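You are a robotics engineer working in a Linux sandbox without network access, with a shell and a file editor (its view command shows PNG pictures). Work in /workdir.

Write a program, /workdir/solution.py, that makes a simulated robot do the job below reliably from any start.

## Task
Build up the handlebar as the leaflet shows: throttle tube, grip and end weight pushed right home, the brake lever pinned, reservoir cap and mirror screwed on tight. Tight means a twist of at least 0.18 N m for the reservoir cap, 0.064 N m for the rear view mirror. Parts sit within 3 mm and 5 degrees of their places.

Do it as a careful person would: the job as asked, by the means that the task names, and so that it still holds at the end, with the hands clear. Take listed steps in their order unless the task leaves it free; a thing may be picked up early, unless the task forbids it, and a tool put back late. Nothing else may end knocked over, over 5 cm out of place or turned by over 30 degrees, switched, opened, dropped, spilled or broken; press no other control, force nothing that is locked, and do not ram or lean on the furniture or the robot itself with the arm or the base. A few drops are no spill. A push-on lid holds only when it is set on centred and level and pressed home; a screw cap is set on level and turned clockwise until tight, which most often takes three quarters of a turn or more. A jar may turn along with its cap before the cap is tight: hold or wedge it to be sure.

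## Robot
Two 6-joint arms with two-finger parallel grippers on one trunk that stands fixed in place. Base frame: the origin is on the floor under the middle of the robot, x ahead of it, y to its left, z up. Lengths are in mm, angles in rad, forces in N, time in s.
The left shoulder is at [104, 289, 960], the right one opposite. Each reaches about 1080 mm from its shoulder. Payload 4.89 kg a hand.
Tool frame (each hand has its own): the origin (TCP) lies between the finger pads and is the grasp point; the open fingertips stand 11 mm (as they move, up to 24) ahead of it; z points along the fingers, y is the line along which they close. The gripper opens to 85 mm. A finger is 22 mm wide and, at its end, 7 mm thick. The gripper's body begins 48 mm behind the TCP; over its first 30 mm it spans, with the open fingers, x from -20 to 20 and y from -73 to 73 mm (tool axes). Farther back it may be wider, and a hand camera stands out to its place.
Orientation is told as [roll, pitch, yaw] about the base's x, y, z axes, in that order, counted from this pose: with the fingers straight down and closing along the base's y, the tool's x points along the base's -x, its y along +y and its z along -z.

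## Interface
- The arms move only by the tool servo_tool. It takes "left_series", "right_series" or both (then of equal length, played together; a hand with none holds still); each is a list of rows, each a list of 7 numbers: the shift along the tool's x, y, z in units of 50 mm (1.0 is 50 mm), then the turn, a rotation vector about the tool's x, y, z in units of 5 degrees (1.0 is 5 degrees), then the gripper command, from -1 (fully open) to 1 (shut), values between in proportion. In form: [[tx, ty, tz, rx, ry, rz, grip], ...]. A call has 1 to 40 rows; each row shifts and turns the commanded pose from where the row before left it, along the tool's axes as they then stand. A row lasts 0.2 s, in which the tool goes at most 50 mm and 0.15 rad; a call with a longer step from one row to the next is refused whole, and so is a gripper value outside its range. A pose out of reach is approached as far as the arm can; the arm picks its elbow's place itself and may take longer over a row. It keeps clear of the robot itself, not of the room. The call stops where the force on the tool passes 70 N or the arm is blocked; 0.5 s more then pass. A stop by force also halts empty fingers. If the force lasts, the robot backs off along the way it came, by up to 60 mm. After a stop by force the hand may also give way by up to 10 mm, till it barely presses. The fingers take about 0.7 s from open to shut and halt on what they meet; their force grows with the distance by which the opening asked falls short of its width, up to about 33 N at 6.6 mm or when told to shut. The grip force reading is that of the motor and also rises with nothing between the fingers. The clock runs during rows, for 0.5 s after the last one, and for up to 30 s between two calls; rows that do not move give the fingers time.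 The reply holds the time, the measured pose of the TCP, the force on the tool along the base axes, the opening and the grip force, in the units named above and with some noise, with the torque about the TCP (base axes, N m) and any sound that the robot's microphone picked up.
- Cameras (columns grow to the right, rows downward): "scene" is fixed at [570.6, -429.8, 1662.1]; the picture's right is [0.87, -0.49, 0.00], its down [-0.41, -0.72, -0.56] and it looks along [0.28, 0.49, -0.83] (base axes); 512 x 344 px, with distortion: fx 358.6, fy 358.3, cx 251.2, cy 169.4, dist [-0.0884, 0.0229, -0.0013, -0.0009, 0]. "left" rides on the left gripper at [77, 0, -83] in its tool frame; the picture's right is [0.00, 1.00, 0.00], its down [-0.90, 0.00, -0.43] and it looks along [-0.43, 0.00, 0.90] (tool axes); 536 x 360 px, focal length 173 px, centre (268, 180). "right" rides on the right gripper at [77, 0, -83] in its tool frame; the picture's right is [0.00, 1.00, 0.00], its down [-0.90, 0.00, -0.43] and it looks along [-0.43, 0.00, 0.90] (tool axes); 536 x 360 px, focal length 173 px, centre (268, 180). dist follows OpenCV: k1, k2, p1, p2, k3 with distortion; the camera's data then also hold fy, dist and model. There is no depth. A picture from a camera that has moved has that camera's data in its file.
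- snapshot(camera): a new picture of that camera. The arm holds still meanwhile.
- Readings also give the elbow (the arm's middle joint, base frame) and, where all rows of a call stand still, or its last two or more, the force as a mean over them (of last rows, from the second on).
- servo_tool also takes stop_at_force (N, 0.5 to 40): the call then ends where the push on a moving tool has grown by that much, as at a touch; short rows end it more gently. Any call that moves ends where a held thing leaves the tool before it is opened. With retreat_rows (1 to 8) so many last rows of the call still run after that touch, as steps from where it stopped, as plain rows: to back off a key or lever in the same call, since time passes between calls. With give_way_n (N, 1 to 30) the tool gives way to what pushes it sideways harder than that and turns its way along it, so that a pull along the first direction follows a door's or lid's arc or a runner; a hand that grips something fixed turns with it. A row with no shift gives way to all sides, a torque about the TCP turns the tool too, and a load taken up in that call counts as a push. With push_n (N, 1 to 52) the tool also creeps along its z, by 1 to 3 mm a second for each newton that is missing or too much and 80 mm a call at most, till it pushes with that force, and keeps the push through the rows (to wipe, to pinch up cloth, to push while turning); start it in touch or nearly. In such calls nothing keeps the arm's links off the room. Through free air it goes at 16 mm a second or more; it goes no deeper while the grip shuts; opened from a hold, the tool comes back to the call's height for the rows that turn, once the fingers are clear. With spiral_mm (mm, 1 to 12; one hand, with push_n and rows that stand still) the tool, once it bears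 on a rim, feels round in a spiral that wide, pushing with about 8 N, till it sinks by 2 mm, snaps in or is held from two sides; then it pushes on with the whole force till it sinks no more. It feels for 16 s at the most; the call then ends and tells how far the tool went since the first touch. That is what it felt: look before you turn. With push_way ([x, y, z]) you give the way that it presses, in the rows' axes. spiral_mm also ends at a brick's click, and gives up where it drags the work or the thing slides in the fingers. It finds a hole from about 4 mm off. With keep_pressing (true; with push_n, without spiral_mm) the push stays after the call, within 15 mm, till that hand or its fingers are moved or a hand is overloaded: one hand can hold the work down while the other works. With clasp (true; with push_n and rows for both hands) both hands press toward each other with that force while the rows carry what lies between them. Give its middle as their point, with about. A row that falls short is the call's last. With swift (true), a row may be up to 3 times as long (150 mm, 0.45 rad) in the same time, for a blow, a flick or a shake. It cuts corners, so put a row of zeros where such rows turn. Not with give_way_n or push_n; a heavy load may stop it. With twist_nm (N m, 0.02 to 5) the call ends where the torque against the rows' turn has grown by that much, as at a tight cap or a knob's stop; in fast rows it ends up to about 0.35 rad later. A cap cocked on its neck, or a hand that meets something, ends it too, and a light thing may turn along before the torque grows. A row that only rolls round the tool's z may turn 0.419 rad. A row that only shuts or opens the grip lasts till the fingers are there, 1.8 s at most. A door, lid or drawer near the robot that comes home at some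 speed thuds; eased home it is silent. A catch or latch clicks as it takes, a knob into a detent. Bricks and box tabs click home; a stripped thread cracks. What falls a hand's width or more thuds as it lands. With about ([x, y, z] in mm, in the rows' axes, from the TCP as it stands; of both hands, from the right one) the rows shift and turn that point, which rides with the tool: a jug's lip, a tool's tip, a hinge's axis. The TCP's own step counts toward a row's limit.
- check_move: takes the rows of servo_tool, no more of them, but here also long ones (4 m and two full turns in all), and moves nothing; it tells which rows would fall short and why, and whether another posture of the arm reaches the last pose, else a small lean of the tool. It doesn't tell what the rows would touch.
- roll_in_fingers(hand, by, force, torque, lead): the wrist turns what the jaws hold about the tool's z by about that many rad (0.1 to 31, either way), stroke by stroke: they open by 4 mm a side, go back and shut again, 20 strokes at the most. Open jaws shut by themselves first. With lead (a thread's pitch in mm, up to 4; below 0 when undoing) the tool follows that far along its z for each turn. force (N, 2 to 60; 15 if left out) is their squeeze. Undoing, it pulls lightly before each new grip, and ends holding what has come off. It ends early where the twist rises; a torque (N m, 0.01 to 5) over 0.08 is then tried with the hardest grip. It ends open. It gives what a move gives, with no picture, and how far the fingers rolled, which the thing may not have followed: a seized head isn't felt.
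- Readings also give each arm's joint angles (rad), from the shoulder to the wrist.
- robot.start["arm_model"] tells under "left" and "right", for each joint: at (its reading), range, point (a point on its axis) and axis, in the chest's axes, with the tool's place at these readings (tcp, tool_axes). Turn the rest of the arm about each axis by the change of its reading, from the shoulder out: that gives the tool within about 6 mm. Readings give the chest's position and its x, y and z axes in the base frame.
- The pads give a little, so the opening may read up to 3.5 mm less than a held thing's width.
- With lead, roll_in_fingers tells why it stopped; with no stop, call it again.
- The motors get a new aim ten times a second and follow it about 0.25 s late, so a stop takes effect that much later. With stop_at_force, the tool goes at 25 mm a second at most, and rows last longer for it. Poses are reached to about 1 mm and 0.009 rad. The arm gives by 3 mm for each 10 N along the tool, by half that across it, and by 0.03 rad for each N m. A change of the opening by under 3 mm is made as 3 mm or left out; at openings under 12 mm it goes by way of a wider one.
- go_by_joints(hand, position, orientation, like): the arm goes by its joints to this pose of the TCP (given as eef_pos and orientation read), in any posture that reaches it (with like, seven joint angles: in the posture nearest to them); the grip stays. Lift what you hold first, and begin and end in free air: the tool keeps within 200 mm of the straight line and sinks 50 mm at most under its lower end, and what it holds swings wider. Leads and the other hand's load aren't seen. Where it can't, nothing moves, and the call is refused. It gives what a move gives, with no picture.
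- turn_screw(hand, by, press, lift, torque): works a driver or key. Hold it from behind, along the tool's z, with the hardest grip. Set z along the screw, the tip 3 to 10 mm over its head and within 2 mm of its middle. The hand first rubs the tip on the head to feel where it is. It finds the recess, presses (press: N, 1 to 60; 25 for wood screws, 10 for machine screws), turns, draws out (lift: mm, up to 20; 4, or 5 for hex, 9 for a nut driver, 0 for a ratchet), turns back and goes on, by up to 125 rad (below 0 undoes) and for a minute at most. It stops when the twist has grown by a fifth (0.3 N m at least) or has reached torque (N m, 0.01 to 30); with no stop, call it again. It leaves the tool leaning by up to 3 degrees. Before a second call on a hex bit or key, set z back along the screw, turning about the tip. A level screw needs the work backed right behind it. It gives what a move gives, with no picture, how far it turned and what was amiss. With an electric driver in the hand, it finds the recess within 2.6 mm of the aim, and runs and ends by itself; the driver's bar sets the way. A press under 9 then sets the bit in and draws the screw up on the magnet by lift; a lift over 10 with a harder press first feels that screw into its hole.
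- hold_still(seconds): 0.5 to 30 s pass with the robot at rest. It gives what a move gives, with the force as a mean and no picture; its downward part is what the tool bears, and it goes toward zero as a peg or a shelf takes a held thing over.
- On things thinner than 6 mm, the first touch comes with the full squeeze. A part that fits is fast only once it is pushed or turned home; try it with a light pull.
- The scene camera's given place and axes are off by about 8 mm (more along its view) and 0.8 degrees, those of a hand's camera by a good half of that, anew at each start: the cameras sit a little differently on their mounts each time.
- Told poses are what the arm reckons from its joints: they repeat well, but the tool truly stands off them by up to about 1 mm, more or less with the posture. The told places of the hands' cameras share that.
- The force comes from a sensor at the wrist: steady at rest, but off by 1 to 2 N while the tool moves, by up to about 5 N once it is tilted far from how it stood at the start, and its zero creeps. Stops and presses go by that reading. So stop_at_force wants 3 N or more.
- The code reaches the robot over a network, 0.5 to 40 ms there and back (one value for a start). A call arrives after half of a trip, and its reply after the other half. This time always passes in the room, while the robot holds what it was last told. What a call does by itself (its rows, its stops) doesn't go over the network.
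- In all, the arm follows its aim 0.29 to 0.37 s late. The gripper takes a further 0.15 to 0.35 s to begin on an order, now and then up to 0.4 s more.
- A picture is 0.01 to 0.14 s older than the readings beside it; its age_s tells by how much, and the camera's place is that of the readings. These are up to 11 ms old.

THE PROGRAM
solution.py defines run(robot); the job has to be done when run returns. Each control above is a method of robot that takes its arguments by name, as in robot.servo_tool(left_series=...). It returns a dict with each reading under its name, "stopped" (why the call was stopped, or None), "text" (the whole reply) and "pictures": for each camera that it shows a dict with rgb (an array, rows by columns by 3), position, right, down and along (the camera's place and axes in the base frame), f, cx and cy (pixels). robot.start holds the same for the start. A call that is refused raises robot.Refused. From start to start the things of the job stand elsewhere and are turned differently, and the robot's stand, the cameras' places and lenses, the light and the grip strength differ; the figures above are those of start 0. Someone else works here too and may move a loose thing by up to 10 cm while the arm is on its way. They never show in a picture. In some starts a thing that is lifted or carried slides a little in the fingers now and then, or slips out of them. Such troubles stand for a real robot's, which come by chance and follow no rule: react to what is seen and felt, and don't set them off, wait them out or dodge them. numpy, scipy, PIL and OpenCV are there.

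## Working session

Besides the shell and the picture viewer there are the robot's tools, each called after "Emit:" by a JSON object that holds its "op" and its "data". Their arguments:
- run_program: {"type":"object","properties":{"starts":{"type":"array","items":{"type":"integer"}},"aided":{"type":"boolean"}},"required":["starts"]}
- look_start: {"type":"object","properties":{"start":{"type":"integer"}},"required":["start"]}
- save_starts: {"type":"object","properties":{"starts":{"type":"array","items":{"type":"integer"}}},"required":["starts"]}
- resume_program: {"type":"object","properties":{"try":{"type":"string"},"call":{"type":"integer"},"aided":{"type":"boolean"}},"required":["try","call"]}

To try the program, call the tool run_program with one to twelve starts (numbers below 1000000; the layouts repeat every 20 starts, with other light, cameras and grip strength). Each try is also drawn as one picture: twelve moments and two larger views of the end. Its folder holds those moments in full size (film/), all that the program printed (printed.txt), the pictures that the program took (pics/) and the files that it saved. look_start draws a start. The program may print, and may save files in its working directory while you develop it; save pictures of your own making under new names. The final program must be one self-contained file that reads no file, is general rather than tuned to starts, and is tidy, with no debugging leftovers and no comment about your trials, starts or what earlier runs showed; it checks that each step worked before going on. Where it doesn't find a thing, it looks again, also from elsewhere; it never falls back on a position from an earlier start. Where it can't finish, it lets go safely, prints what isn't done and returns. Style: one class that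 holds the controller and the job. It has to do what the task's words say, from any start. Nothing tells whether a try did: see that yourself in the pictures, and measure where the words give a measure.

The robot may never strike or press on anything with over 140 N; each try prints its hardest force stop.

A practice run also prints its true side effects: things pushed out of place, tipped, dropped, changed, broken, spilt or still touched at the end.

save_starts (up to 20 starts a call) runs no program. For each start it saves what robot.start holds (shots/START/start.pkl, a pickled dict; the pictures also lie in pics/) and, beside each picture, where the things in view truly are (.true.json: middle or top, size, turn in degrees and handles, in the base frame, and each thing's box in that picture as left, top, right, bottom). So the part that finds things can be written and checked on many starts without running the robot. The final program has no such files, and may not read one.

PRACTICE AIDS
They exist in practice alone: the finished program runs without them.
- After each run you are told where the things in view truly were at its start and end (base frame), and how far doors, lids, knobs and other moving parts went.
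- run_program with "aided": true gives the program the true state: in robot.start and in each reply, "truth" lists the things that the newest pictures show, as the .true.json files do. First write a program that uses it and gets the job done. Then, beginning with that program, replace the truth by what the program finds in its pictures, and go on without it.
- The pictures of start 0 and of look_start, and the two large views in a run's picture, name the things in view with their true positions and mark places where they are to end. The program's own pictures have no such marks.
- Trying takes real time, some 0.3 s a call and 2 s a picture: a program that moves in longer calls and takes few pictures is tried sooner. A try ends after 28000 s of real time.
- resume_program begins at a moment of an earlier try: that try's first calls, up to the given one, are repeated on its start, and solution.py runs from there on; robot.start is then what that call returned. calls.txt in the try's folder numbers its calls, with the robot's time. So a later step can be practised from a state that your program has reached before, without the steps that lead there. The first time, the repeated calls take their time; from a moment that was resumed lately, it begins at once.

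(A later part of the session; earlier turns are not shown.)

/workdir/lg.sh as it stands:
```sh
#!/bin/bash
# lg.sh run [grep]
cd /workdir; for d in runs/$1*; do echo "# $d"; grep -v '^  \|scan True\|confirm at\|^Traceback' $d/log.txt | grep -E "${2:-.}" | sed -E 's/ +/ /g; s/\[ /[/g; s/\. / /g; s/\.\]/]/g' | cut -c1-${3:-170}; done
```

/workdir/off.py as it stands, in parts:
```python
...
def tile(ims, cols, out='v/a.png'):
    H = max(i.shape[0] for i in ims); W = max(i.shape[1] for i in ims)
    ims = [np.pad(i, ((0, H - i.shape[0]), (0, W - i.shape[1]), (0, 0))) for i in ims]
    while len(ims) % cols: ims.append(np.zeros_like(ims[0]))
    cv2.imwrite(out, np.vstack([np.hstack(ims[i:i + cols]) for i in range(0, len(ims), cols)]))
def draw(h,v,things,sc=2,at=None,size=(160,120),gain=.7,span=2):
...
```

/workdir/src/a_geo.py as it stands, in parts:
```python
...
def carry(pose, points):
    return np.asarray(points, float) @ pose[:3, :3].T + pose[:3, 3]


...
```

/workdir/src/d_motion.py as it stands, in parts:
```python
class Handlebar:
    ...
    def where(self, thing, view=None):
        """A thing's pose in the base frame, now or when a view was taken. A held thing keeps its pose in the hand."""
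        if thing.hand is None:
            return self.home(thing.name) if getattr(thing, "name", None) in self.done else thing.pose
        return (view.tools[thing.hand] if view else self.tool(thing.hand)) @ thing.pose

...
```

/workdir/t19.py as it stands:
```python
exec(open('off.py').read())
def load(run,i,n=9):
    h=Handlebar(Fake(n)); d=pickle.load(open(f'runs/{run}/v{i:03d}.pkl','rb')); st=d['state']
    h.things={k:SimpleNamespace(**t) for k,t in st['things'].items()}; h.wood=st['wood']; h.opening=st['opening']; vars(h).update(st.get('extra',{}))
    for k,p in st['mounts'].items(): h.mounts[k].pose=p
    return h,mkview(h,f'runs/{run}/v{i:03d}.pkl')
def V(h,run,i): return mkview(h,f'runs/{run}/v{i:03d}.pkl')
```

Emit:
{"op": "run_program", "data": {"starts": [3,2,17,12], "aided": true}}

```text
start 3: the program ran to its end; ended at 527 s after 208 calls; force stops 0; side effects: none; picture: runs/042_start3/film.png
truly, at the start (base frame, mm): throttle tube middle [709.0, -288.0, 782.0], turned -33.0 degrees; rubber grip middle [709.0, 200.0, 786.0], turned -122.0 degrees; bar end weight middle [689.0, -126.0, 776.0], turned -92.0 degrees; brake lever middle [911.0, -265.0, 770.0], turned -90.0 degrees; rubber diaphragm middle [633.0, 224.0, 756.0], turned -3.0 degrees; diaphragm plate middle [812.0, 353.0, 745.0], turned 56.0 degrees; reservoir cap middle [835.0, 207.0, 763.0], turned 39.0 degrees; rear view mirror middle [929.0, 265.0, 835.0], turned -90.0 degrees; handlebar middle [819.0, -4.0, 812.0], turned -90.0 degrees
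truly, at the end (base frame, mm): throttle tube middle [804.0, -83.0, 833.0], turned 157.0 degrees; rubber grip middle [719.0, -95.0, 773.0], turned 12.0 degrees; bar end weight middle [689.0, -126.0, 776.0], turned -94.0 degrees; brake lever middle [911.0, -265.0, 770.0], turned -90.0 degrees; pivot pin middle [960.0, -172.0, 761.0], turned 159.0 degrees; rubber diaphragm middle [633.0, 224.0, 756.0], turned -3.0 degrees; diaphragm plate middle [812.0, 353.0, 745.0], turned 56.0 degrees; reservoir cap middle [835.0, 207.0, 763.0], turned 39.0 degrees; rear view mirror middle [929.0, 265.0, 835.0], turned -90.0 degrees
Trying anew: the left hand has no clear way.
Trying anew: the left hand has no clear way.
Trying anew: the grip is not in the left hand.
Trying anew: no hand can take the grip as it lies.
Trying anew: no hand can take the grip as it lies.
Trying anew: no hand can take the grip as it lies.
Trying anew: no hand can take the grip as it lies.
Trying anew: no hand can take the grip as it lies.
Trying anew: no hand can take the grip as it lies.
Trying anew: no hand can take the grip as it lies.
Stopped: the grip is not in its place. Not done: grip, weight, lever, pin, diaphragm, plate, cap, mirror.

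start 2: the program ran to its end; ended at 523 s after 257 calls; force stops 0; side effects: none; picture: runs/042_start2/film.png
truly, at the start (base frame, mm): throttle tube middle [709.0, -388.0, 782.0], turned -38.0 degrees; rubber grip middle [709.0, 100.0, 786.0], turned -120.0 degrees; bar end weight middle [689.0, -226.0, 776.0], turned -92.0 degrees; brake lever middle [911.0, -365.0, 770.0], turned -90.0 degrees; pivot pin middle [972.0, -292.0, 756.0], turned -57.0 degrees; rubber diaphragm middle [792.0, 83.0, 760.0], turned 144.0 degrees; diaphragm plate middle [802.0, 273.0, 745.0], turned -21.0 degrees; reservoir cap middle [870.0, 125.0, 763.0], turned -132.0 degrees; rear view mirror middle [929.0, 165.0, 835.0], turned -90.0 degrees; handlebar middle [819.0, -104.0, 812.0], turned -90.0 degrees; handlebar board middle [804.0, -130.0, 761.0], turned -90.0 degrees
truly, at the end (base frame, mm): throttle tube middle [805.0, -182.0, 833.0], turned 180.0 degrees; rubber grip middle [805.0, -185.0, 833.0], turned 0.0 degrees; bar end weight middle [689.0, -226.0, 776.0], turned -98.0 degrees; brake lever middle [911.0, -365.0, 770.0], turned -90.0 degrees; pivot pin middle [972.0, -292.0, 756.0], turned -57.0 degrees; rubber diaphragm middle [792.0, 83.0, 760.0], turned 144.0 degrees; diaphragm plate middle [802.0, 273.0, 745.0], turned -21.0 degrees; reservoir cap middle [870.0, 125.0, 763.0], turned -132.0 degrees; rear view mirror middle [929.0, 165.0, 835.0], turned -90.0 degrees
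Stopped: the grip is not in its place. Not done: grip, weight, lever, pin, diaphragm, plate, cap, mirror.

start 17: the program ran to its end; ended at 891 s after 319 calls; force stops 0; side effects: none; picture: runs/042_start17/film.png
truly, at the start (base frame, mm): throttle tube middle [709.0, -87.0, 782.0], turned -39.0 degrees; rubber grip middle [709.0, 401.0, 786.0], turned -119.0 degrees; bar end weight middle [689.0, 74.0, 776.0], turned -93.0 degrees; brake lever middle [911.0, -65.0, 770.0], turned -90.0 degrees; pivot pin middle [962.0, 12.0, 760.0], turned 13.0 degrees; rubber diaphragm middle [858.0, 494.0, 760.0], turned -73.0 degrees; diaphragm plate middle [932.0, 330.0, 759.0], turned 178.0 degrees; reservoir cap middle [842.0, 380.0, 763.0], turned 90.0 degrees; rear view mirror middle [929.0, 465.0, 835.0], turned -90.0 degrees; handlebar middle [819.0, 196.0, 812.0], turned -90.0 degrees
truly, at the end (base frame, mm): throttle tube middle [804.0, 118.0, 833.0], turned 176.0 degrees; rubber grip middle [804.0, 115.0, 833.0], turned 0.0 degrees; bar end weight middle [804.0, 56.0, 833.0], turned 90.0 degrees; brake lever middle [854.0, 150.0, 832.0], turned -91.0 degrees; pivot pin middle [689.0, 145.0, 760.0], turned 180.0 degrees; rubber diaphragm middle [858.0, 494.0, 760.0], turned -73.0 degrees; diaphragm plate middle [932.0, 330.0, 759.0], turned 178.0 degrees; reservoir cap middle [842.0, 380.0, 763.0], turned 90.0 degrees; rear view mirror middle [929.0, 465.0, 835.0], turned -90.0 degrees
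Trying anew: no hand can take the pin as it lies.
Trying anew: no hand can take the pin as it lies.
Trying anew: no hand can take the pin as it lies.
Trying anew: no hand can take the pin as it lies.
Trying anew: no hand can take the pin as it lies.
Trying anew: the right hand finds no place to look from.
Trying anew: the right hand finds no place to look from.
Trying anew: the right hand finds no place to look from.
Trying anew: the right hand finds no place to look from.
Stopped: the pin is not in its place. Not done: pin, diaphragm, plate, cap, mirror.

start 12: the program ran to its end; ended at 615 s after 300 calls; force stops 0; side effects: none; picture: runs/042_start12/film.png
truly, at the start (base frame, mm): throttle tube middle [709.0, -288.0, 782.0], turned -33.0 degrees; rubber grip middle [709.0, 200.0, 786.0], turned -122.0 degrees; bar end weight middle [689.0, -126.0, 776.0], turned -92.0 degrees; brake lever middle [911.0, -265.0, 770.0], turned -90.0 degrees; pivot pin middle [950.0, -163.0, 760.0], turned -166.0 degrees; rubber diaphragm middle [785.0, 346.0, 748.0], turned 13.0 degrees; diaphragm plate middle [886.0, 343.0, 748.0], turned 7.0 degrees; reservoir cap middle [869.0, 195.0, 763.0], turned -90.0 degrees; rear view mirror middle [929.0, 265.0, 835.0], turned -90.0 degrees; handlebar board middle [804.0, -30.0, 761.0], turned -90.0 degrees; handlebar middle [819.0, -4.0, 812.0], turned -90.0 degrees
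truly, at the end (base frame, mm): throttle tube middle [804.0, -83.0, 833.0], turned 178.0 degrees; rubber grip middle [855.0, -187.0, 773.0], turned -164.0 degrees; bar end weight middle [689.0, -126.0, 776.0], turned -96.0 degrees; brake lever middle [911.0, -265.0, 770.0], turned -90.0 degrees; pivot pin middle [952.0, -163.0, 761.0], turned -166.0 degrees; rubber diaphragm middle [785.0, 346.0, 748.0], turned 13.0 degrees; diaphragm plate middle [886.0, 343.0, 748.0], turned 7.0 degrees; reservoir cap middle [869.0, 195.0, 763.0], turned -90.0 degrees; rear view mirror middle [929.0, 265.0, 835.0], turned -90.0 degrees
Trying anew: the grip is not in the left hand.
Trying anew: the right hand has no clear way.
Trying anew: the right hand has no clear way.
Trying anew: the right hand has no clear way.
Trying anew: the right hand has no clear way.
Trying anew: the right hand has no clear way.
Trying anew: the right hand has no clear way.
Trying anew: the right hand has no clear way.
Trying anew: the right hand has no clear way.
Trying anew: the right hand has no clear way.
Stopped: the grip is not in its place. Not done: grip, weight, lever, pin, diaphragm, plate, cap, mirror.
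```

```bash
cd /workdir; ./lg.sh 042_start3 grip 150 | head -22 | cut -d' ' -f1-3,5-;  ./lg.sh 042_start12 grip 150 | head -22| cut -d' ' -f1-3,5-; ./lg.sh 042_start2 grip 150 | head -24| cut -d' ' -f1-3,5-
```

```text
# runs/042_start3
[70 v27 170s] locate at [-94.3 230.5 32.5] tilt 90 s.58/146,.64/142,.60/119 ERR [-0.2 0 -0.1] tilt 90
[78 v30 185s] take at [-94.5 230.6 33.2] tilt 90 s.56/142,.57/142,.59/122,.56/158,.50/188,.48/180 l w28.7 F[-0.9 0.4 1.3]
[80 v31 188s] check_hold at [-94.2 230.8 73.7] tilt 89 s.57/130 l w28.7 F[-0.7 0.4 -0.7] ERR [-0.2 0.4 2 ] tilt 90
[83 v31 199s] ease_grip FAILED the left hand has no clear way off [-0.3 -0.4 135.8] 0.1 s.57/130 l w28.7 F[-2 0.2 0 ]
[87 v31 214s] push True at [-94.6 230.5 32.5] tilt 90 s.57/130 l w28.7 F[-0.5 0.4 -0.8]
[89 v31 218s] let_go at [-94.6 230.5 32.5] tilt 90 s.57/130
[89 v31 218s] free at [-94.6 230.5 32.5] tilt 90 s.57/130
[89 v31 218s] free at [-94.6 230.5 32.5] tilt 90 s.57/130
[95 v34 226s] locate at [-94.4 230.4 33 ] tilt 90 s.58/142,.64/145,.60/123 ERR [-0.4 -0.1 0.4] tilt 90
[103 v37 240s] take at [-95.3 230.3 33.7] tilt 90 s.58/142,.60/142,.57/122,.56/158,.54/190,.47/182 l w28.7 F[0.5 0.6 1.2]
[105 v38 243s] check_hold at [-94.7 230.9 73.6] tilt 89 s.57/129 l w28.7 F[-0.9 0.4 -0.8] ERR [0.3 0.4 3 ] tilt 90
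[107 v38 253s] ease_grip FAILED the left hand has no clear way off [0 -1.2 134.2] 0.3 s.57/129 l w28.7 F[-2.2 0 -0.2]
[111 v38 269s] push True at [-94.8 230.9 36.9] tilt 90 s.57/129 l w28.7 F[-0.5 -0.1 -0.3]
[113 v38 272s] let_go at [-94.8 230.9 36.9] tilt 90 s.57/129
[113 v38 272s] free at [-94.8 230.9 36.9] tilt 90 s.57/129
[113 v38 272s] free at [-94.8 230.9 36.9] tilt 90 s.57/129
[119 v41 281s] locate at [-94.3 230.5 32.8] tilt 90 s.56/143,.69/145,.60/121 ERR [-0.3 -0 -0.9] tilt 90
[127 v44 294s] take at [-94.5 230.6 33.3] tilt 90 s.53/142,.65/141,.56/124,.55/159,.48/186,.50/181 l w29.2 F[-0.8 0.2 1.4]
[129 v45 297s] check_hold at [-94.6 231.3 65 ] tilt 89 s.53/141 l w28.7 F[-0.9 0.3 -0.7] ERR [-0.6 0.8 5.4] tilt 90
[135 v45 318s] ease_grip off [0.5 -1.3 133.6] 0.5 s.53/141 l w32.8 F[-2 0.1 1.1]
[138 v47 322s] check_hold FAILED the grip is not in the left hand off [-0.3 -1.1 132.1] 0.7 s.06/147,.03/115 l w32.8 F[-1.7 0.3 0.9] ERR [85.6 -1
# runs/042_start12
[70 v27 169s] locate at [-95 231.2 32.1] tilt 90 s.67/134,.74/142,.68/119 ERR [-0 1.2 -0.2] tilt 90
[78 v30 184s] take at [-94.9 230.9 33 ] tilt 90 s.63/138,.75/141,.62/120,.67/154,.59/174,.56/169 l w28.3 F[-1.4 -0.8 1.4]
[80 v31 186s] check_hold at [-94.9 231.4 72.9] tilt 89 s.69/121 l w28.9 F[0.1 -0.1 -0.7] ERR [-0.9 1.4 2.6] tilt 90
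[87 v31 207s] ease_grip off [1.5 -0.5 135.3] 0.5 s.69/121 l w32.8 F[2.1 0.2 3.5]
[91 v33 213s] check_hold off [-1.9 -9.2 135.2] 0.8 s.45/136,.67/96 l w33.3 F[2.1 0.2 3.6] ERR [0 0.1 -0 ] tilt 90
[95 v35 217s] check_hold off [-0.6 -0.6 134.3] 0.0 s.42/137,.62/118 l w32.8 F[2 0.1 3.9] ERR [-0.5 0.1 -0.8] tilt 89
[96 v35 220s] line_up off [0.1 0.5 135.3] 0.0 s.42/137,.62/118 l w32.8 F[1.8 -0.1 3.6]
[99 v37 224s] check_hold FAILED the grip is not in the left hand off [0.4 -1.3 102.9] 0.6 s.07/112,.06/132 l w32.8 F[2.2 0.5 4.1] ERR [-53.7 -1.9
[99 v37 224s] start_grip FAILED the grip is not in the left hand off [0.4 -1.3 102.9] 0.6 s.07/112,.06/132 l w32.8 F[2.2 0.5 4.1] ERR [-53.7 -1.9
[101 v37 229s] let_go off [0.4 -1.3 102.9] 0.6 s.07/112,.06/132
[101 v37 229s] free off [0.4 -1.3 102.9] 0.6 s.07/112,.06/132
[101 v37 229s] free off [0.4 -1.3 102.9] 0.6 s.07/112,.06/132
[115 v43 258s] locate at [54.1 -152.8 19.7] tilt 92 s.50/124,.71/138,.64/126 ERR [0.1 0.2 0.4] tilt 92
[123 v46 272s] take off [-58.4 -39.5 102.9] 15.4 s.47/127,.71/142,.63/125,.75/143,.69/174,.63/167 r w28.9 F[2 0.2 2.7]
[125 v47 275s] check_hold off [-24.6 -38.8 101.8] 15.6 s.59/120 r w28.3 F[0.6 -0.5 -1 ] ERR [0.1 1.5 6.7] tilt 92
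[125 v47 275s] free off [-24.6 -38.8 101.8] 15.6 s.59/120 r w28.3 F[0.6 -0.5 -1 ] ERR [0.1 1.5 6.7] tilt 92
[128 v47 285s] push True off [-53.9 -38.9 103.2] 15.7 s.59/120 r w28.9 F[1 -0.2 -2.6]
[130 v47 288s] let_go at [54.2 -152.7 24.3] tilt 93 s.59/120
[130 v47 288s] free at [54.2 -152.7 24.3] tilt 93 s.59/120
[136 v50 300s] locate at [47 -160.7 19.3] tilt 92 s.40/132,.53/131,.53/129 ERR [1 -4.8 -0 ] tilt 92
[144 v53 314s] take off [-58.3 -29.9 106.3] 16.2 s.52/128,.67/134,.67/127,.76/147,.65/180,.61/173 r w34.3 F[1.1 -0.3 0.8]
# runs/042_start2
[70 v27 170s] locate at [-94.9 230.1 32.3] tilt 90 s.70/146,.77/148,.73/126 ERR [-0.4 -0.1 0.9] tilt 90
[79 v30 188s] take at [-94.4 230.1 32.3] tilt 90 s.65/147,.71/148,.72/126,.68/149,.64/164,.62/158 r w28.8 F[-0.4 -0.2 0.8]
[81 v31 191s] check_hold at [-94.5 229.7 72.6] tilt 89 s.71/108 r w28.4 F[-0.1 -0.4 -0.9] ERR [1 0.5 3.2] tilt 90
[87 v31 211s] ease_grip off [-0.1 0.9 135.2] 0.1 s.71/108 r w32.8 F[-0.6 0.7 -4.4]
[91 v33 217s] check_hold off [0.2 0.9 134.9] 0.7 s.50/113,.54/48 r w32.8 F[-0.7 0.8 -4.5] ERR [-1 -0.2 1.4] tilt 90
[92 v33 220s] line_up off [0.3 -0.2 134.5] 0.3 s.50/113,.54/48 r w32.8 F[-0.9 0.6 -5.1]
[95 v35 224s] check_hold off [-0.2 -0.9 104.2] 4.2 s.54/90,.49/39 r w33.2 F[-1.3 0.7 -5.3] ERR [-1.1 -0.2 1.3] tilt 91
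[97 v35 229s] start_grip True off [0.8 -0.2 104.1] 4.3 s.54/90,.49/39 r w32.8 F[-1.2 0 -3.5]
[98 v35 237s] push False off [0.1 0.3 6.2] 3.8 s.54/90,.49/39 r w34.0 F[-5 -2.8 0.4]
[99 v35 240s] push True off [0.2 0.7 0.9] 4.0 s.54/90,.49/39 r w34.0 F[-4.3 -2.7 -1.1]
[101 v35 244s] let_go off [0.2 0.7 0.9] 4.0 s.54/90,.49/39
[108 v38 257s] locate off [-1.7 -0.2 1.3] 0.3 s.75/134,.80/123,.78/104 ERR [0.3 0.4 0.2] tilt 90
[111 v39 266s] confirm off [-1.4 -0.2 1.3] 0.3 s.75/133,.81/121,.77/102,.80/131 ERR [0.2 0.4 0.4] tilt 90
[113 v40 269s] confirm off [-1 -0.2 1.5] 0.5 s.73/135,.80/123,.77/104,.81/130,.75/141 ERR [0.2 0.3 0.5] tilt 90
[115 v41 271s] confirm off [-0.8 -0.1 1.5] 0.7 s.71/135,.80/124,.77/105,.81/131,.76/137,.75/128 ERR [0.1 0.2 0.6] tilt 90
[116 v41 273s] take off [-0.7 0.5 1.5] 0.9 s.71/135,.80/124,.77/105,.81/131,.76/137,.75/128 r w34.4 F[0.7 -0.1 0.8]
[117 v41 275s] push True off [-0.8 0.2 1.4] 0.9 s.71/135,.80/124,.77/105,.81/131,.76/137,.75/128 r w34.4 F[0.3 -0.9 0.4]
[119 v41 278s] let_go off [-0.8 0.2 1.4] 0.9 s.71/135,.80/124,.77/105,.81/131,.76/137,.75/128
[125 v44 287s] locate off [-1.8 -0.3 1.3] 0.3 s.77/135,.81/125,.72/104 ERR [0.2 0.5 0.2] tilt 90
[128 v45 296s] confirm off [-1.8 -0.3 1.3] 0.3 s.77/135,.82/124,.73/105,.80/130 ERR [0.2 0.4 0.2] tilt 90
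[130 v46 299s] confirm off [-1.3 -0.3 1.4] 0.5 s.75/135,.81/124,.72/107,.81/131,.77/138 ERR [0.2 0.3 0.4] tilt 90
[132 v47 301s] confirm off [-0.8 -0.2 1.5] 0.7 s.72/134,.80/124,.72/105,.80/131,.78/136,.75/127 ERR [0.1 0.3 0.6] tilt 90
[133 v47 303s] take off [-0.8 0 1.5] 0.9 s.72/134,.80/124,.72/105,.80/131,.78/136,.75/127 r w34.4 F[0.2 0.1 0.8]
```

```bash
cd /workdir && ls -t dev | head -30 | tr '\n' ' '; echo; for r in runs/0[12]* runs/03[0-4]*; do echo "$r $(grep -ci grip $r/printed.txt) $(wc -l < $r/printed.txt) $(cat $r/log.txt 2>/dev/null | grep -c ' grip ')"; done | awk '$2>0||$4>0' | tr '\n' ';'
```

```text
tail.py tail1.py e25.py e24.py e23.py e22.py e21.py e20.py e19.py e18.py e17.py e16.py e15.py e14.py e13.py e12.py e11.py e10.py e9.py mot.py e8.py e7.py e6.py e5.py e4.py e3.py vis0.py e2.py kin.py e1.py 
runs/010_start9 15 31 0;runs/011_start9 29 50 0;runs/012_start9 27 50 0;runs/013_start9 9 51 0;runs/014_start9 19 93 0;runs/015_start9 5 37 0;runs/016_start9 16 42 0;runs/017_start9 7 29 0;runs/018_start9 14 33 0;runs/019_start9 7 28 0;runs/020_start9 24 59 0;runs/021_start9 7 36 0;runs/022_start9 3 31 0;runs/023_start9 3 20 0;runs/024_start9 1 8 0;runs/025_start9 3 35 0;runs/026_start9 16 61 0;runs/027_start9 15 57 0;runs/028_start9 5 6 0;runs/031_start9 1 8 10;runs/032_start9 11 18 52;runs/033_start9 0 7 8;runs/034_start9 11 18 60;
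```

```bash
cd /workdir && cat > t23.py <<'EOF'
exec(open('t19.py').read())
R='042_start12'; ims=[]
for last,ids in ((32,(31,)),(34,(32,33)),(36,(34,35)),(37,(36,37))):
    h,v=load(R,last); t=h.things['grip']
    for i in ids:
        v=V(h,R,i); ims.append(draw(h,v,[t],2,carry(h.where(t,v),(0,0,50)),(200,200),span=3))
R='042_start3'
h,v=load(R,46); t=h.things['grip']; v=V(h,R,45); ims.append(draw(h,v,[t],2,carry(h.where(t,v),(0,0,50)),(200,200),span=3))
tile(ims,4)
EOF
timeout 100 python3 t23.py
```

```text
(no output)
```

View /workdir/v/a.png

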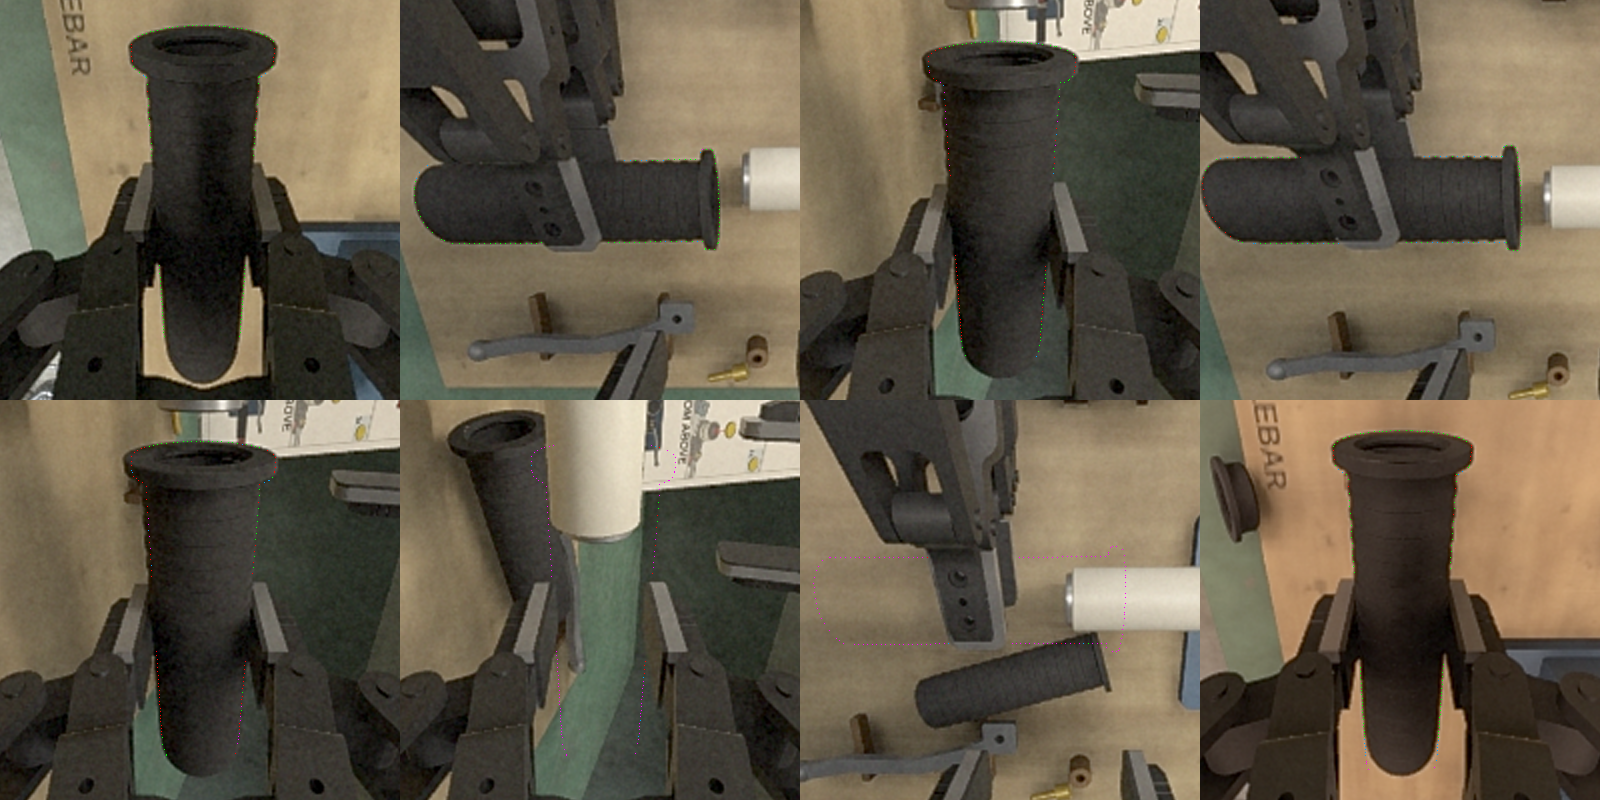

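```bash
cd /workdir && for i in 021 022 023 024 025 028; do echo "## $i"; cut -c1-130 runs/${i}_start9/printed.txt | head -22; done | sed -E 's/ +/ /g'; for i in 20 21 22 23 24 25; do echo "## e$i"; tail -n 14 dev/e$i.py | cut -c1-200; done | head -70
```

```text
## 021
grip left 0 0.0 31.6 [ 0.2 -0.1 -0.4] 213.4
floor t=218.1 [-69.4 314. 26.6] [0.17 0. 0.34] F [ 0.5 -0.6 0.6] M [0.04, 0.06, 0.02] w 0.0 29.3 ['stopped in row 11 (left ha
 TRUE rubber diaphragm [-70. 314. 6.] -163.0 1 [ 0. 12.]
 TRUE diaphragm plate [ 9. 350. 5.] 178.0 0 [ 0. 11.]
grip left 13 13.6 0.1 [-1.2 -0.5 2.5] 219.4
spread t=219.4 [-69.6 313.9 27.5] [ 0.23 0. -0.29] F [-1.2 -0.5 2.5] M [0.0, 0.02, 0.0] w 13.6 0.1 []
[(13.6, 0.1), (13.6, 0.0), (13.6, 0.1), (13.6, 0.0)]
 TRUE rubber diaphragm [-70. 315. 57.] -162.0 0 [51. 64.]
 TRUE diaphragm plate [ 9. 350. 5.] 178.0 0 [ 0. 11.]
[(13.6, 0.0), (13.6, 0.1), (13.6, 0.0), (13.6, 0.1)]
 TRUE rubber diaphragm [ 44. 111. 158.] -162.0 1 [152. 164.]
 TRUE diaphragm plate [ 9. 350. 5.] 178.0 0 [ 0. 11.]
down t=237.3 [ 44.9 110.4 141.6] [0.17 0.17 0.11] F [ 0.1 -0.2 0.7] M [0.02, 0.03, 0.02] w 13.6 0.1 ['stopped in row 12 (left han
 TRUE rubber diaphragm [ 45. 111. 120.] -162.0 1 [113. 126.]
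 TRUE diaphragm plate [ 9. 350. 5.] 178.0 0 [ 0. 11.]
spiral t=255.5 [ 42.8 106.9 134.3] [-0.17 -0.8 -1.38] F [10.6 -0.7 6.8] M [-0.01, -0.09, -0.06] w 14.0 0.0 ['the left tool went 
 TRUE rubber diaphragm [ 44. 110. 113.] -159.0 0 [107. 119.]
 TRUE diaphragm plate [ 9. 350. 5.] 178.0 0 [ 0. 11.]
eased t=256.5 [ 42.8 106.9 134.4] [-0.29 -0.97 -1.38] F [11.2 -1.2 3.7] M [-0.01, -0.17, -0.03] w 14.0 0.1 []
grip left 0 0.0 6.5 [7.3 3.3 4.3] 262.2
shut t=262.2 [ 41.9 109.2 134. ] [ 0. -0.69 -1.32] F [7.3 3.3 4.3] M [0.11, -0.06, 0.02] w 0.0 6.5 []
 TRUE rubber diaphragm [ 43. 110. 113.] -160.0 0 [107. 119.]
## 022
 TRUE reservoir cap [ 65. 225. 9.] -90.0 0 [ 0. 18.]
grip left 70 70.4 0.1 [ 0.1 -0.6 0. ] 284.2
 TRUE reservoir cap [ 65. 225. 9.] -90.0 0 [ 0. 18.]
grip left 0 49.9 38.6 [0. 0.2 0.3] 288.8
cap t=288.8 [ 64.5 225.1 24.3] [0.11 0.11 0. ] F [0. 0.2 0.3] M [0.01, 0.0, 0.01] w 49.9 38.6 []
 TRUE reservoir cap [ 65. 226. 165.] -90.0 0 [156. 175.]
 TRUE reservoir cap [ 45. 111. 140.] -90.0 1 [130. 149.]
down t=297.1 [ 44. 109.9 137.1] [-0.11 0.17 0.11] F [ 0. -1. 0.6] M [0.07, 0.04, 0.01] w 49.9 38.3 ['stopped in row 20 (left
 TRUE reservoir cap [ 44. 110. 122.] -89.0 0 [112. 131.]
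[0.25 1.01 0.7 1.7 1.57 0.25]
roll t=331.0 [ 44.1 110.1 134.5] [ -0.11 -0.29 -98.32] F [-0.1 -0.1 0.1] M [0.04, -0.03, 0.01] w 74.1 0.1 ['fingers rolled: 7.99
ft_finger_force: 0.1
left_joint angles: [0.25, 1.009, 0.0, 0.705, 1.712, 1.566, -1.466]
left_elbow: [407.0, 325.0, 1186.0]
right_eef_pos: [555.0, -331.5, 1052.9]
right_orientation: [0.003, 0.002, -0.002]
right_contact_force: [-0.2, -0.5, -0.2]
right_mean force: [0.35, 0.0, -0.05]
right_moment: [0.07, -0.02, 0.01]
right_grip_width: 0.0
right_finger_force: 31.6
right_joint angles: [-0.094, 0.007, 0.0, 1.794, 1.799, 1.567, -0.093]
## 023
roll t=370.5 [ 43.9 109.9 132.8] [ -0.17 -0.23 -19.88] F [0.4 0.1 0. ] M [0.0, 0.03, 0.01] w 74.3 0.1 ['fingers rolled: 4.712', '
the twist at the wrist rose to the torque asked for
 TRUE reservoir cap [ 44. 110. 117.] -99.0 0 [107. 126.]
[ 0.25 1.01 0.71 1.72 1.57 -0.1 ]
{'stopped': 'the twist at the wrist rose to the torque asked for', 'time_s': 370.5, 'left_eef_pos': [847.9, 79.9, 886.8], 'left_or
grip left 0 49.2 38.6 [ 1.4 2.4 -0.2] 372.7
shut t=372.7 [ 43.9 109.9 132.8] [ 0. -0.23 -19.94] F [ 1.4 2.4 -0.2] M [0.42, -0.01, 0.1] w 49.2 38.6 []
tw t=373.7 [ 43.8 110. 132.7] [ 0. -0.17 -21.37] F [ 1.3 -0.4 0. ] M [0.72, -0.31, -0.34] w 49.2 38.5 ['stopped in row 3 (le
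 TRUE reservoir cap [ 44. 110. 117.] -101.0 0 [107. 126.]
tw t=374.8 [ 43.8 109.9 132.6] [ 0.06 -0.11 -22.12] F [-1. 1.6 1.3] M [-0.7, 0.22, -0.17] w 49.2 38.5 ['stopped in row 3 (lef
 TRUE reservoir cap [ 44. 110. 117.] -101.0 0 [107. 126.]
tw t=375.9 [ 43.8 109.9 132.4] [ 0.11 -0.11 -22.8 ] F [-0.2 1.6 0.8] M [-0.62, 0.33, -0.3] w 49.2 38.5 ['stopped in row 3 (lef
 TRUE reservoir cap [ 44. 110. 117.] -102.0 0 [107. 126.]
tw t=376.9 [ 43.7 110. 132.1] [ 0. -0.11 -23.32] F [-0.3 -2.5 0.1] M [0.65, -0.3, -0.45] w 49.2 38.3 ['stopped in row 3 (lef
 TRUE reservoir cap [ 44. 110. 117.] -102.0 0 [107. 126.]
grip left 70 70.4 0.1 [-0.1 -0.1 0. ] 378.4
 TRUE reservoir cap [ 44. 110. 117.] -102.0 0 [107. 126.]
 TRUE handlebar [16. 26. 58.] -90.0 0 [ 0. 116.]
 TRUE handlebar board [0. 0. 7.] -90.0 0 [-14. 29.]
 TRUE handlebar leaflet [338. 48. 119.] -79.0 0 [-14. 251.]
## 024
grip left 85 85.1 0.1 [ 0. -0.2 -0.2] 381.2
v t=384.8 [ 85. 289.6 169.7] [ 0.11 -44.58 -0.52] F [ 0.9 -0.1 -0.5] M [-0.06, 0.04, 0.09] w 85.1 0.1 []
v t=386.0 [ 80.4 290.3 80.4] [ 0.17 -40.28 -0.17] F [ 0.9 -0.1 -0.2] M [-0.05, 0.08, 0.07] w 85.1 0.1 []
v t=387.9 [ 69.9 290.5 198.9] [-0.11 0.11 0.4 ] F [ 0.2 0. -0.4] M [0.01, 0.02, -0.01] w 85.1 0.0 []
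v t=389.1 [125.2 289.9 200.9] [-0.11 0.17 -0.11] F [-0.3 0.1 -0.1] M [-0.02, -0.06, 0.01] w 85.1 0.0 []
v t=392.2 [125.2 290. 199.7] [ 0. -0.11 90.13] F [-0.3 0.4 -0.3] M [-0.03, -0.06, 0.0] w 85.1 0.1 []
v t=393.3 [125. 290.2 159.8] [ 0. -0.11 90.01] F [-0.1 0.2 -0.1] M [-0.01, -0.03, 0.01] w 85.1 0.1 []
[0.03 1.11 0.43 1.55 1.57 1.6 ]
## 025
grip left 40 40.0 0.0 [0. 0.3 0.2] 394.9
grip left 0 16.1 38.9 [0.3 0.1 0.3] 397.3
grip t=397.3 [124.7 290.1 139.4] [ 0. -0.11 90.01] F [0.3 0.1 0.3] M [0.02, 0.01, 0.0] w 16.1 38.9 []
 TRUE rear view mirror [125. 295. 81.] -90.0 0 [ 1. 162.]
up t=399.1 [125.3 289.8 184.9] [ 0. -0.11 90.01] F [-0.1 0.2 -2.2] M [-0.01, -0.03, 0.01] w 16.1 38.5 []
 TRUE rear view mirror [126. 295. 127.] -90.0 0 [ 46. 208.]
 TRUE rear view mirror [ 0. 79. 227.] -90.0 0 [146. 307.]
 TRUE rear view mirror [ 0. 78. 202.] -90.0 0 [122. 283.]
down t=406.5 [ 0. 73.3 250.1] [ 0. -0.29 89.9 ] F [ 0.1 0.3 -0.9] M [0.04, 0.0, 0.01] w 16.1 39.1 ['stopped in row 13 (left 
 TRUE rear view mirror [ 0. 78. 192.] -90.0 0 [112. 273.]
[0.31 0.9 0.62 1.51 1.58 1.88]
turn t=408.1 [ 0.4 74.3 244.2] [ 0. 0. 59.99] F [ 0.8 2.5 -0.6] M [0.23, -0.01, 0.01] w 16.1 38.8 []
 TRUE rear view mirror [ 3. 79. 186.] -120.0 0 [106. 267.]
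1.353
turn t=409.6 [ 0.6 74. 244.1] [ 0. 0. 29.79] F [3.5 2.7 1.4] M [0.07, 0.03, 0.03] w 16.1 39.2 []
 TRUE rear view mirror [ 5. 77. 186.] -150.0 0 [106. 267.]
0.827
turn t=411.1 [ 0.9 73.9 244. ] [ 0. 0. -0.11] F [4.3 0.4 2.8] M [0.02, 0.11, 0.02] w 16.1 38.5 []
 TRUE rear view mirror [ 5. 74. 186.] 180.0 0 [106. 267.]
0.305
turn t=412.7 [ 0.8 73.5 243.9] [ -0.11 0. -30.19] F [3.7 0.2 1.2] M [0.07, 0.03, 0.02] w 16.1 38.7 []
 TRUE rear view mirror [ 4. 72. 186.] 150.0 0 [106. 267.]
## 028
obs t=6.8 [-204.3 -79.2 335.9] [ -0.29 -60.1 90.13] F [-0.8 4.1 1.4] M [-0.49, -0.08, -0.18] w 85.1 0.1 []
grip left 85 85.1 0.1 [ 0.2 0.1 -0.1] 8.6
grip left 85 85.1 0.1 [0.1 0.1 0.3] 12.6
grip left 30 29.9 0.0 [0.3 0.1 0.3] 15.1
grip left 0 0.0 30.3 [ 0.4 -0.1 0. ] 23.0
{'stopped': None, 'text': 'every row is in reach', 'every row is in reach': '', 'truth': [{'name': 'throttle tube', 'centre': [709
## e20
def run(robot):
    d = D2(robot); B = np.array([804, -30, 754.]); h = 'left'; R = rpy()
    for i in range(3):
        o = d.upd(robot.roll_in_fingers(hand=h, by=8, force=25, torque=0.3, lead=2)); d.say(h, 'roll'); print(o['stopped']); d.truth('cap', cam='left'); d.snap(h, f'c5{i}')
        if o['stopped']: break
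    print(d.q(h)); print({k: v for k, v in o.items() if k not in ('pictures', 'text', 'truth')})
    d.width(h, 0); d.say(h, 'shut')
    for i in range(4):
        d.servo(h, [[0, 0, 0, 0, 0, 0.4, 1]] * 3, twist_nm=0.3); d.say(h, 'tw'); d.truth('cap', cam='left')
    d.width(h, 70); d.truth('cap handlebar')
## e21
def run(robot):
    d = D2(robot); B = np.array([804, -30, 754.]); h = 'left'; R = rpy()
    d.go(h, B + [44, 110, 230], R); d.width(h, 85)
    d.go(h, B + [20, 290, 230], R)
    for n, (p, Q) in enumerate([((85, 290, 170), rpy(0, -45, 0)), ((80, 290, 80), rpy(0, -40, 0)), ((70, 290, 200), rpy(0, 0, 0)), ((125, 290, 200), rpy(0, 0, 0))]):
        d.go(h, B + p, Q); d.say(h, 'v'); d.snap(h, f'm{n}')
    d.go(h, B + [125, 290, 200], rpy(0, 0, 90)); d.say(h, 'v'); d.snap(h, 'm4')
    d.go(h, B + [125, 290, 160], rpy(0, 0, 90)); d.say(h, 'v'); d.snap(h, 'm5'); print(d.q(h))
## e22
def run(robot):
    d = D2(robot); B = np.array([804, -30, 754.]); h = 'left'; R = rpy(0, 0, 90)
    d.width(h, 40); d.go(h, B + [125, 290, 140], R); d.snap(h, 'n0'); d.width(h, 0); d.say(h, 'grip'); d.truth('mirror', cam='left')
    d.go(h, B + [125, 290, 185], R, step=10); d.say(h, 'up'); d.truth('mirror', cam='left'); d.snap(h, 'n1')
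    d.go(h, B + [125, 290, 285], R); d.go(h, B + [0, 74, 285], R); d.truth('mirror', cam='left'); d.snap(h, 'n2')
    d.go(h, B + [0.4, 74, 260], R); d.truth('mirror', cam='left'); d.snap(h, 'n3'); d.snap('scene', 's3')
    d.go(h, B + [0.4, 74, 220], R, step=1, stop_at_force=3); d.say(h, 'down'); d.truth('mirror', cam='left'); d.snap(h, 'n4'); print(d.q(h))
    for i in range(8):
        o = d.servo(h, [[0, 0, 0, 0, 0, 1.5, 1]] * 4, push_n=4, twist_nm=0.12); d.say(h, 'turn'); d.truth('mirror', cam='left'); print(d.q(h)[5])
        if o['stopped']: break
## e23
def run(robot):
    d = D2(robot); B = np.array([804, -30, 754.]); h = 'left'
    for k in range(8):
        p, R = d.pose(h); d.width(h, 40); d.truth('mirror', cam='left')
        d.go(h, p + [0, 0, 55], R); d.servo(h, [[0, 0, 0, 0, 0, -4.5, d.grip[h]]] * 8); R = d.pose(h)[1]; d.go(h, [B[0], B[1] + 74, p[2]], R); d.width(h, 0); d.say(h, 'regrip')
        for i in range(3):
            o = d.servo(h, [[0, 0, 0, 0, 0, 1.5, 1]] * 8, twist_nm=0.12); d.say(h, 'turn'); d.truth('mirror', cam='left')
            if o['stopped']: break
        if o['stopped']: break
    for i in range(3):
        o = d.servo(h, [[0, 0, 0, 0, 0, .2, 1]] * 8, twist_nm=0.05); d.say(h, 'more'); d.truth('mirror', cam='left')
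    p, R = d.pose(h); d.width(h, 40); d.go(h, p + [0, 0, 55], R); d.truth('mirror handlebar')
## e24
    a, st = turn(300, 15); tot += a; d.say(h, f'turn {tot:.1f}')
    for k in range(8):
        p, R = d.pose(h); d.width(h, 40)
        d.go(h, p + [0, 0, 55], R); d.servo(h, [[0, 0, 0, 0, 0, -4.5, d.grip[h]]] * 8); R = d.pose(h)[1]; d.go(h, [B[0], B[1] + 74, p[2]], R); d.width(h, 0)
        if tot < 800: a, st = turn(180, 15); tot += a; d.say(h, f'turn {tot:.1f}')
        else:
            for j in range(6):
                a, st = turn(30, 2); tot += a; d.say(h, f'turn {tot:.1f}')
                if st: break
        d.truth('mirror', cam='left')
        if st: break
    for i in range(3):
        o = d.servo(h, [[0, 0, 0, 0, 0, .1, 1]] * 2); d.say(h, 'more'); d.truth('mirror', cam='left')
    p, R = d.pose(h); d.width(h, 40); d.go(h, p + [0, 0, 55], R); d.truth('mirror')
## e25
def run(robot):
    d = D2(robot); L = 'left'; h = 'right'; P = np.array([620, 60, 1000.])
    d.go(h, [480, -330, 1100], rpy()); d.go(L, P, rpy())
    Rr = Rot.from_euler('x', 60, degrees=True).as_matrix() @ rpy(0, 0, 90)
    d.go(h, [600, -110, 1090], Rr); d.say(h, 'obs')
    for n, yaw, w in [('a', 0, 85), ('b', 90, 85), ('c', 90, 30), ('d', -90, 0)]:
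        d.go(L, P, rpy(0, 0, yaw)); d.width(L, w); p = d.snap(h); p['other'] = d.pose(L), d.rd[L + '_grip_width'], d.q(L); pickle.dump(p, open(n + '.pkl', 'wb'))
    o = robot.check_move(right_series=[[0, 0, 1, 0, 0, 0, -1]] * 5); print({k: v for k, v in o.items() if k != 'pictures'})
```

```bash
cd /workdir && for i in 031 032 033 034; do ./lg.sh $i 'grip (push|feed|start|check|ease|spir)' 135 | cut -d' ' -f5- | sed -E 's/ s[.0-9,\/]+//' | head -9; done; for i in 012 013 014 015 016; do echo "## $i"; grep -E 'rubber grip|^grip|w (2[5-9]|3[0-4])\.' runs/${i}_start9/printed.txt | cut -c1-120 | sed -E 's/ +/ /g; s/M \[[^]]*\]//' | head -14; done
```

```text
check_hold at [-85.1 229.8 63.7] tilt 90 l w32.4 F[1.3 -0.4 -1 ] ERR [3.1 -1.5 -2.6] tilt 90
check_hold FAILED the grip is not in the left hand off [-1.1 -0.8 134 ] 1.2 l w32.4 F[1.1 -0.6 0 ] 


check_hold at [-95.3 227 55.4] tilt 92 l w28.8 F[0.1 0.2 -0.7] ERR [0.9 -3.3 -15.9] tilt 90
ease_grip off [27.8 29.5 133.1] 0.4 l w32.9 F[1.6 -0.7 -0.1]

check_hold at [-95.3 226.7 55.8] tilt 92 l w28.8 F[0.4 0.1 -1 ] ERR [-0.1 -3.5 -15.5] tilt 90
ease_grip off [33.1 30.1 134.4] 1.0 l w33.1 F[1.6 -0.7 0.3]
check_hold FAILED the grip is not in the left hand off [32.7 35 134.9] 0.5 l w33.1 F[1.4 -0.4 0.1] E
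push False at [-94.8 230 28.7] tilt 90 l w32.4 F[0.3 0 0.5]
## 012
grip right 45 44.9 0.0 [-0.7 0.4 0. ] 35.6
grip right 32.5 32.9 0.5 [-0.7 0.3 0.3] 40.4
 TRUE rubber grip [-95. 230. 32.] 1.0 90 [10. 54.]
lifted t=42.4 [-95.4 232.2 62.5] [ 55.12 0.23 -90.07] F [-0.8 0.5 -1.1]  w 32.9 0.5 []
 TRUE rubber grip [-90. 229. 59.] 177.0 90 [36. 82.]
rolled t=44.4 [-94.5 233.3 91.8] [ 71.73 -0.11 -89.78] F [-1.1 0.9 -0.6]  w 32.9 0.6 []
 TRUE rubber grip [-88. 230. 90.] 0.0 90 [ 63. 117.]
carried t=50.9 [ -96. -198.9 92.7] [ 71.79 -0.11 -90.18] F [-1. 1.2 -0.5]  w 32.9 0.6 []
 TRUE rubber grip [ -89. -202. 91.] -1.0 90 [ 64. 118.]
pre t=54.1 [ -1.7 -189.7 81. ] [ 72.31 -0.11 -90.24] F [-1. 1.2 -1. ]  w 32.9 0.3 []
 TRUE rubber grip [ 6. -193. 79.] -1.0 90 [ 52. 106.]
slide t=56.0 [ -7. -180.1 82.1] [ 72.31 0.4 -89.73] F [-1.2 0.8 -0.6]  w 32.9 0.1 []
 TRUE rubber grip [ 0. -183. 80.] 2.0 90 [ 53. 107.]
slide t=57.4 [ -7.8 -175.8 82.6] [ 71.68 -0.11 -90.18] F [-0.9 0.9 -0.5]  w 32.9 0.5 []
## 013
pull t=89.4 [ -7.3 -51. 82.6] [ 72.02 0. -90.01] F [-11.1 -1.5 4.9]  w 34.5 39.0 []
 TRUE rubber grip [ 2. -55. 80.] 0.0 90 [ 56. 104.]
push t=90.9 [ -7.2 -50.9 82.6] [ 72.02 0. -90.01] F [-13.9 -17.5 5.7]  w 34.5 38.7 []
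 TRUE rubber grip [ 2. -55. 80.] 0.0 90 [ 56. 104.]
pull t=92.3 [ -7.1 -50.9 82.6] [ 71.91 0. -90.01] F [-9.6 -1.4 4.7]  w 34.5 38.9 []
 TRUE rubber grip [ 2. -55. 80.] 0.0 90 [ 56. 104.]
grip right 55 55.2 0.1 [-1.1 0.9 0.1] 94.2
 TRUE rubber grip [ 1. -55. 79.] 156.0 90 [ 57. 101.]
hold t=95.4 [ 0.3 156.7 96.9] [ -0.17 0.06 -89.9 ] F [1. 1.3 0.3]  w 34.0 39.5 []
grip right 0 29.7 38.4 [-0.4 0.3 0.3] 101.4
gripped t=101.4 [-114.8 -112.6 34. ] [ 0. -0.4 -89.9] F [-0.4 0.3 0.3]  w 29.7 38.4 []
 TRUE rubber grip [ 1. -56. 79.] 76.0 90 [ 57. 101.]
pre t=105.0 [ 1.3 -177.3 92.1] [ 0. 0. -89.9] F [-0.2 0. -0.9]  w 29.7 38.3 []
slide t=106.6 [ 1.9 -167.1 91.6] [ 0.11 -0.06 -90.47] F [ 0.3 0. -1. ]  w 29.7 39.0 []
## 014
grip right 0 29.9 38.7 [-0.2 0.2 0. ] 125.9
gripped t=125.9 [ 1.2 -130.3 92.8] [ 0. 0.29 -90.18] F [-0.2 0.2 0. ]  w 29.9 38.7 []
pull t=127.1 [ 1.1 -134.6 92.8] [ 0. 0.4 -90.3] F [-0.4 0.2 -0.4]  w 29.9 38.9 []
 TRUE rubber grip [ 1. -55. 79.] 159.0 90 [ 57. 101.]
push 10 t=129.4 [ 1.5 -130.1 92.8] [ -0.11 -0.17 -90.18] F [ -2.6 -10.2 3.9]  w 29.9 38.3 []
 TRUE rubber grip [ 1. -55. 79.] 161.0 90 [ 57. 101.]
hold t=129.4 [ 0.3 156.6 96.8] [ -0.17 0.06 -89.9 ] F [-0.3 1.6 0.1]  w 34.0 38.5 []
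push 20 t=131.8 [ 1.6 -129.7 92.9] [ 0. -0.69 -90.3 ] F [ -0.7 -18.2 3.7]  w 29.7 39.5 []
 TRUE rubber grip [ 1. -55. 79.] 163.0 90 [ 57. 101.]
hold t=131.8 [ 0.3 156.7 96.8] [ -0.17 0.17 -89.9 ] F [-0.4 2.9 0.4]  w 34.0 38.5 []
push 30 t=134.1 [ 1.8 -128.7 93.2] [ -0.11 -1.2 -90.3 ] F [ -2.7 -28.4 4. ]  w 29.9 38.6 []
 TRUE rubber grip [ 1. -55. 79.] 165.0 90 [ 57. 101.]
hold t=134.1 [ 0.4 156.9 96.8] [ -0.17 0.34 -89.9 ] F [-0.2 3.8 0.4]  w 34.0 38.4 []
push 40 t=136.5 [ 2.1 -123.7 92.9] [ -0.17 -1.2 -90.18] F [ -3.9 -38.3 2.1]  w 29.9 38.5 []
## 015
grip left 55 54.7 0.0 [0. 0. 0.3] 124.6
grip right 30 30.4 0.1 [-0.1 -0.1 0.1] 131.3
grip right 0 10.8 38.6 [0.2 0.2 0.1] 135.0
gripped t=135.0 [ 113.4 -211.9 30. ] [ 0.11 -0.23 -74.89] F [0.2 0.2 0.1]  w 10.8 38.6 []
grip right 25 24.4 0.0 [ 0. -0.1 0.2] 164.7
## 016
grip right 30 30.4 0.0 [ 0. -0.2 0.4] 181.2
grip right 0 13.1 38.4 [ 0.3 -0.7 0.1] 185.0
gripped t=185.0 [165.1 -84.9 32.7] [ 0. -15.13 -0.29] F [ 0.3 -0.7 0.1]  w 13.1 38.4 []
grip right 24 23.7 0.0 [0. 0.3 0.3] 199.3
grip right 0 0.0 31.1 [ 0.1 -0.1 -0.2] 201.8
grip left 60 60.7 0.0 [-0.1 0. -0.1] 213.2
grip left 43 42.8 0.1 [-0.4 0.1 0.6] 216.8
grip left 39 38.9 0.1 [-0.4 0. 0.5] 218.0
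grip left 36 35.6 0.1 [-0.3 0.2 0.2] 219.8
grip left 33 32.9 0.1 [-0.2 0.1 0.3] 220.9
grip left 30 29.7 0.0 [-0.3 0.1 0.4] 222.1
grip left 27 26.9 0.1 [-0.3 0. 0.4] 223.9
grip left 24 23.7 0.1 [-0.4 0.1 0.3] 225.1
grip left 20 19.6 0.1 [-0.4 0.2 0.3] 226.2
```

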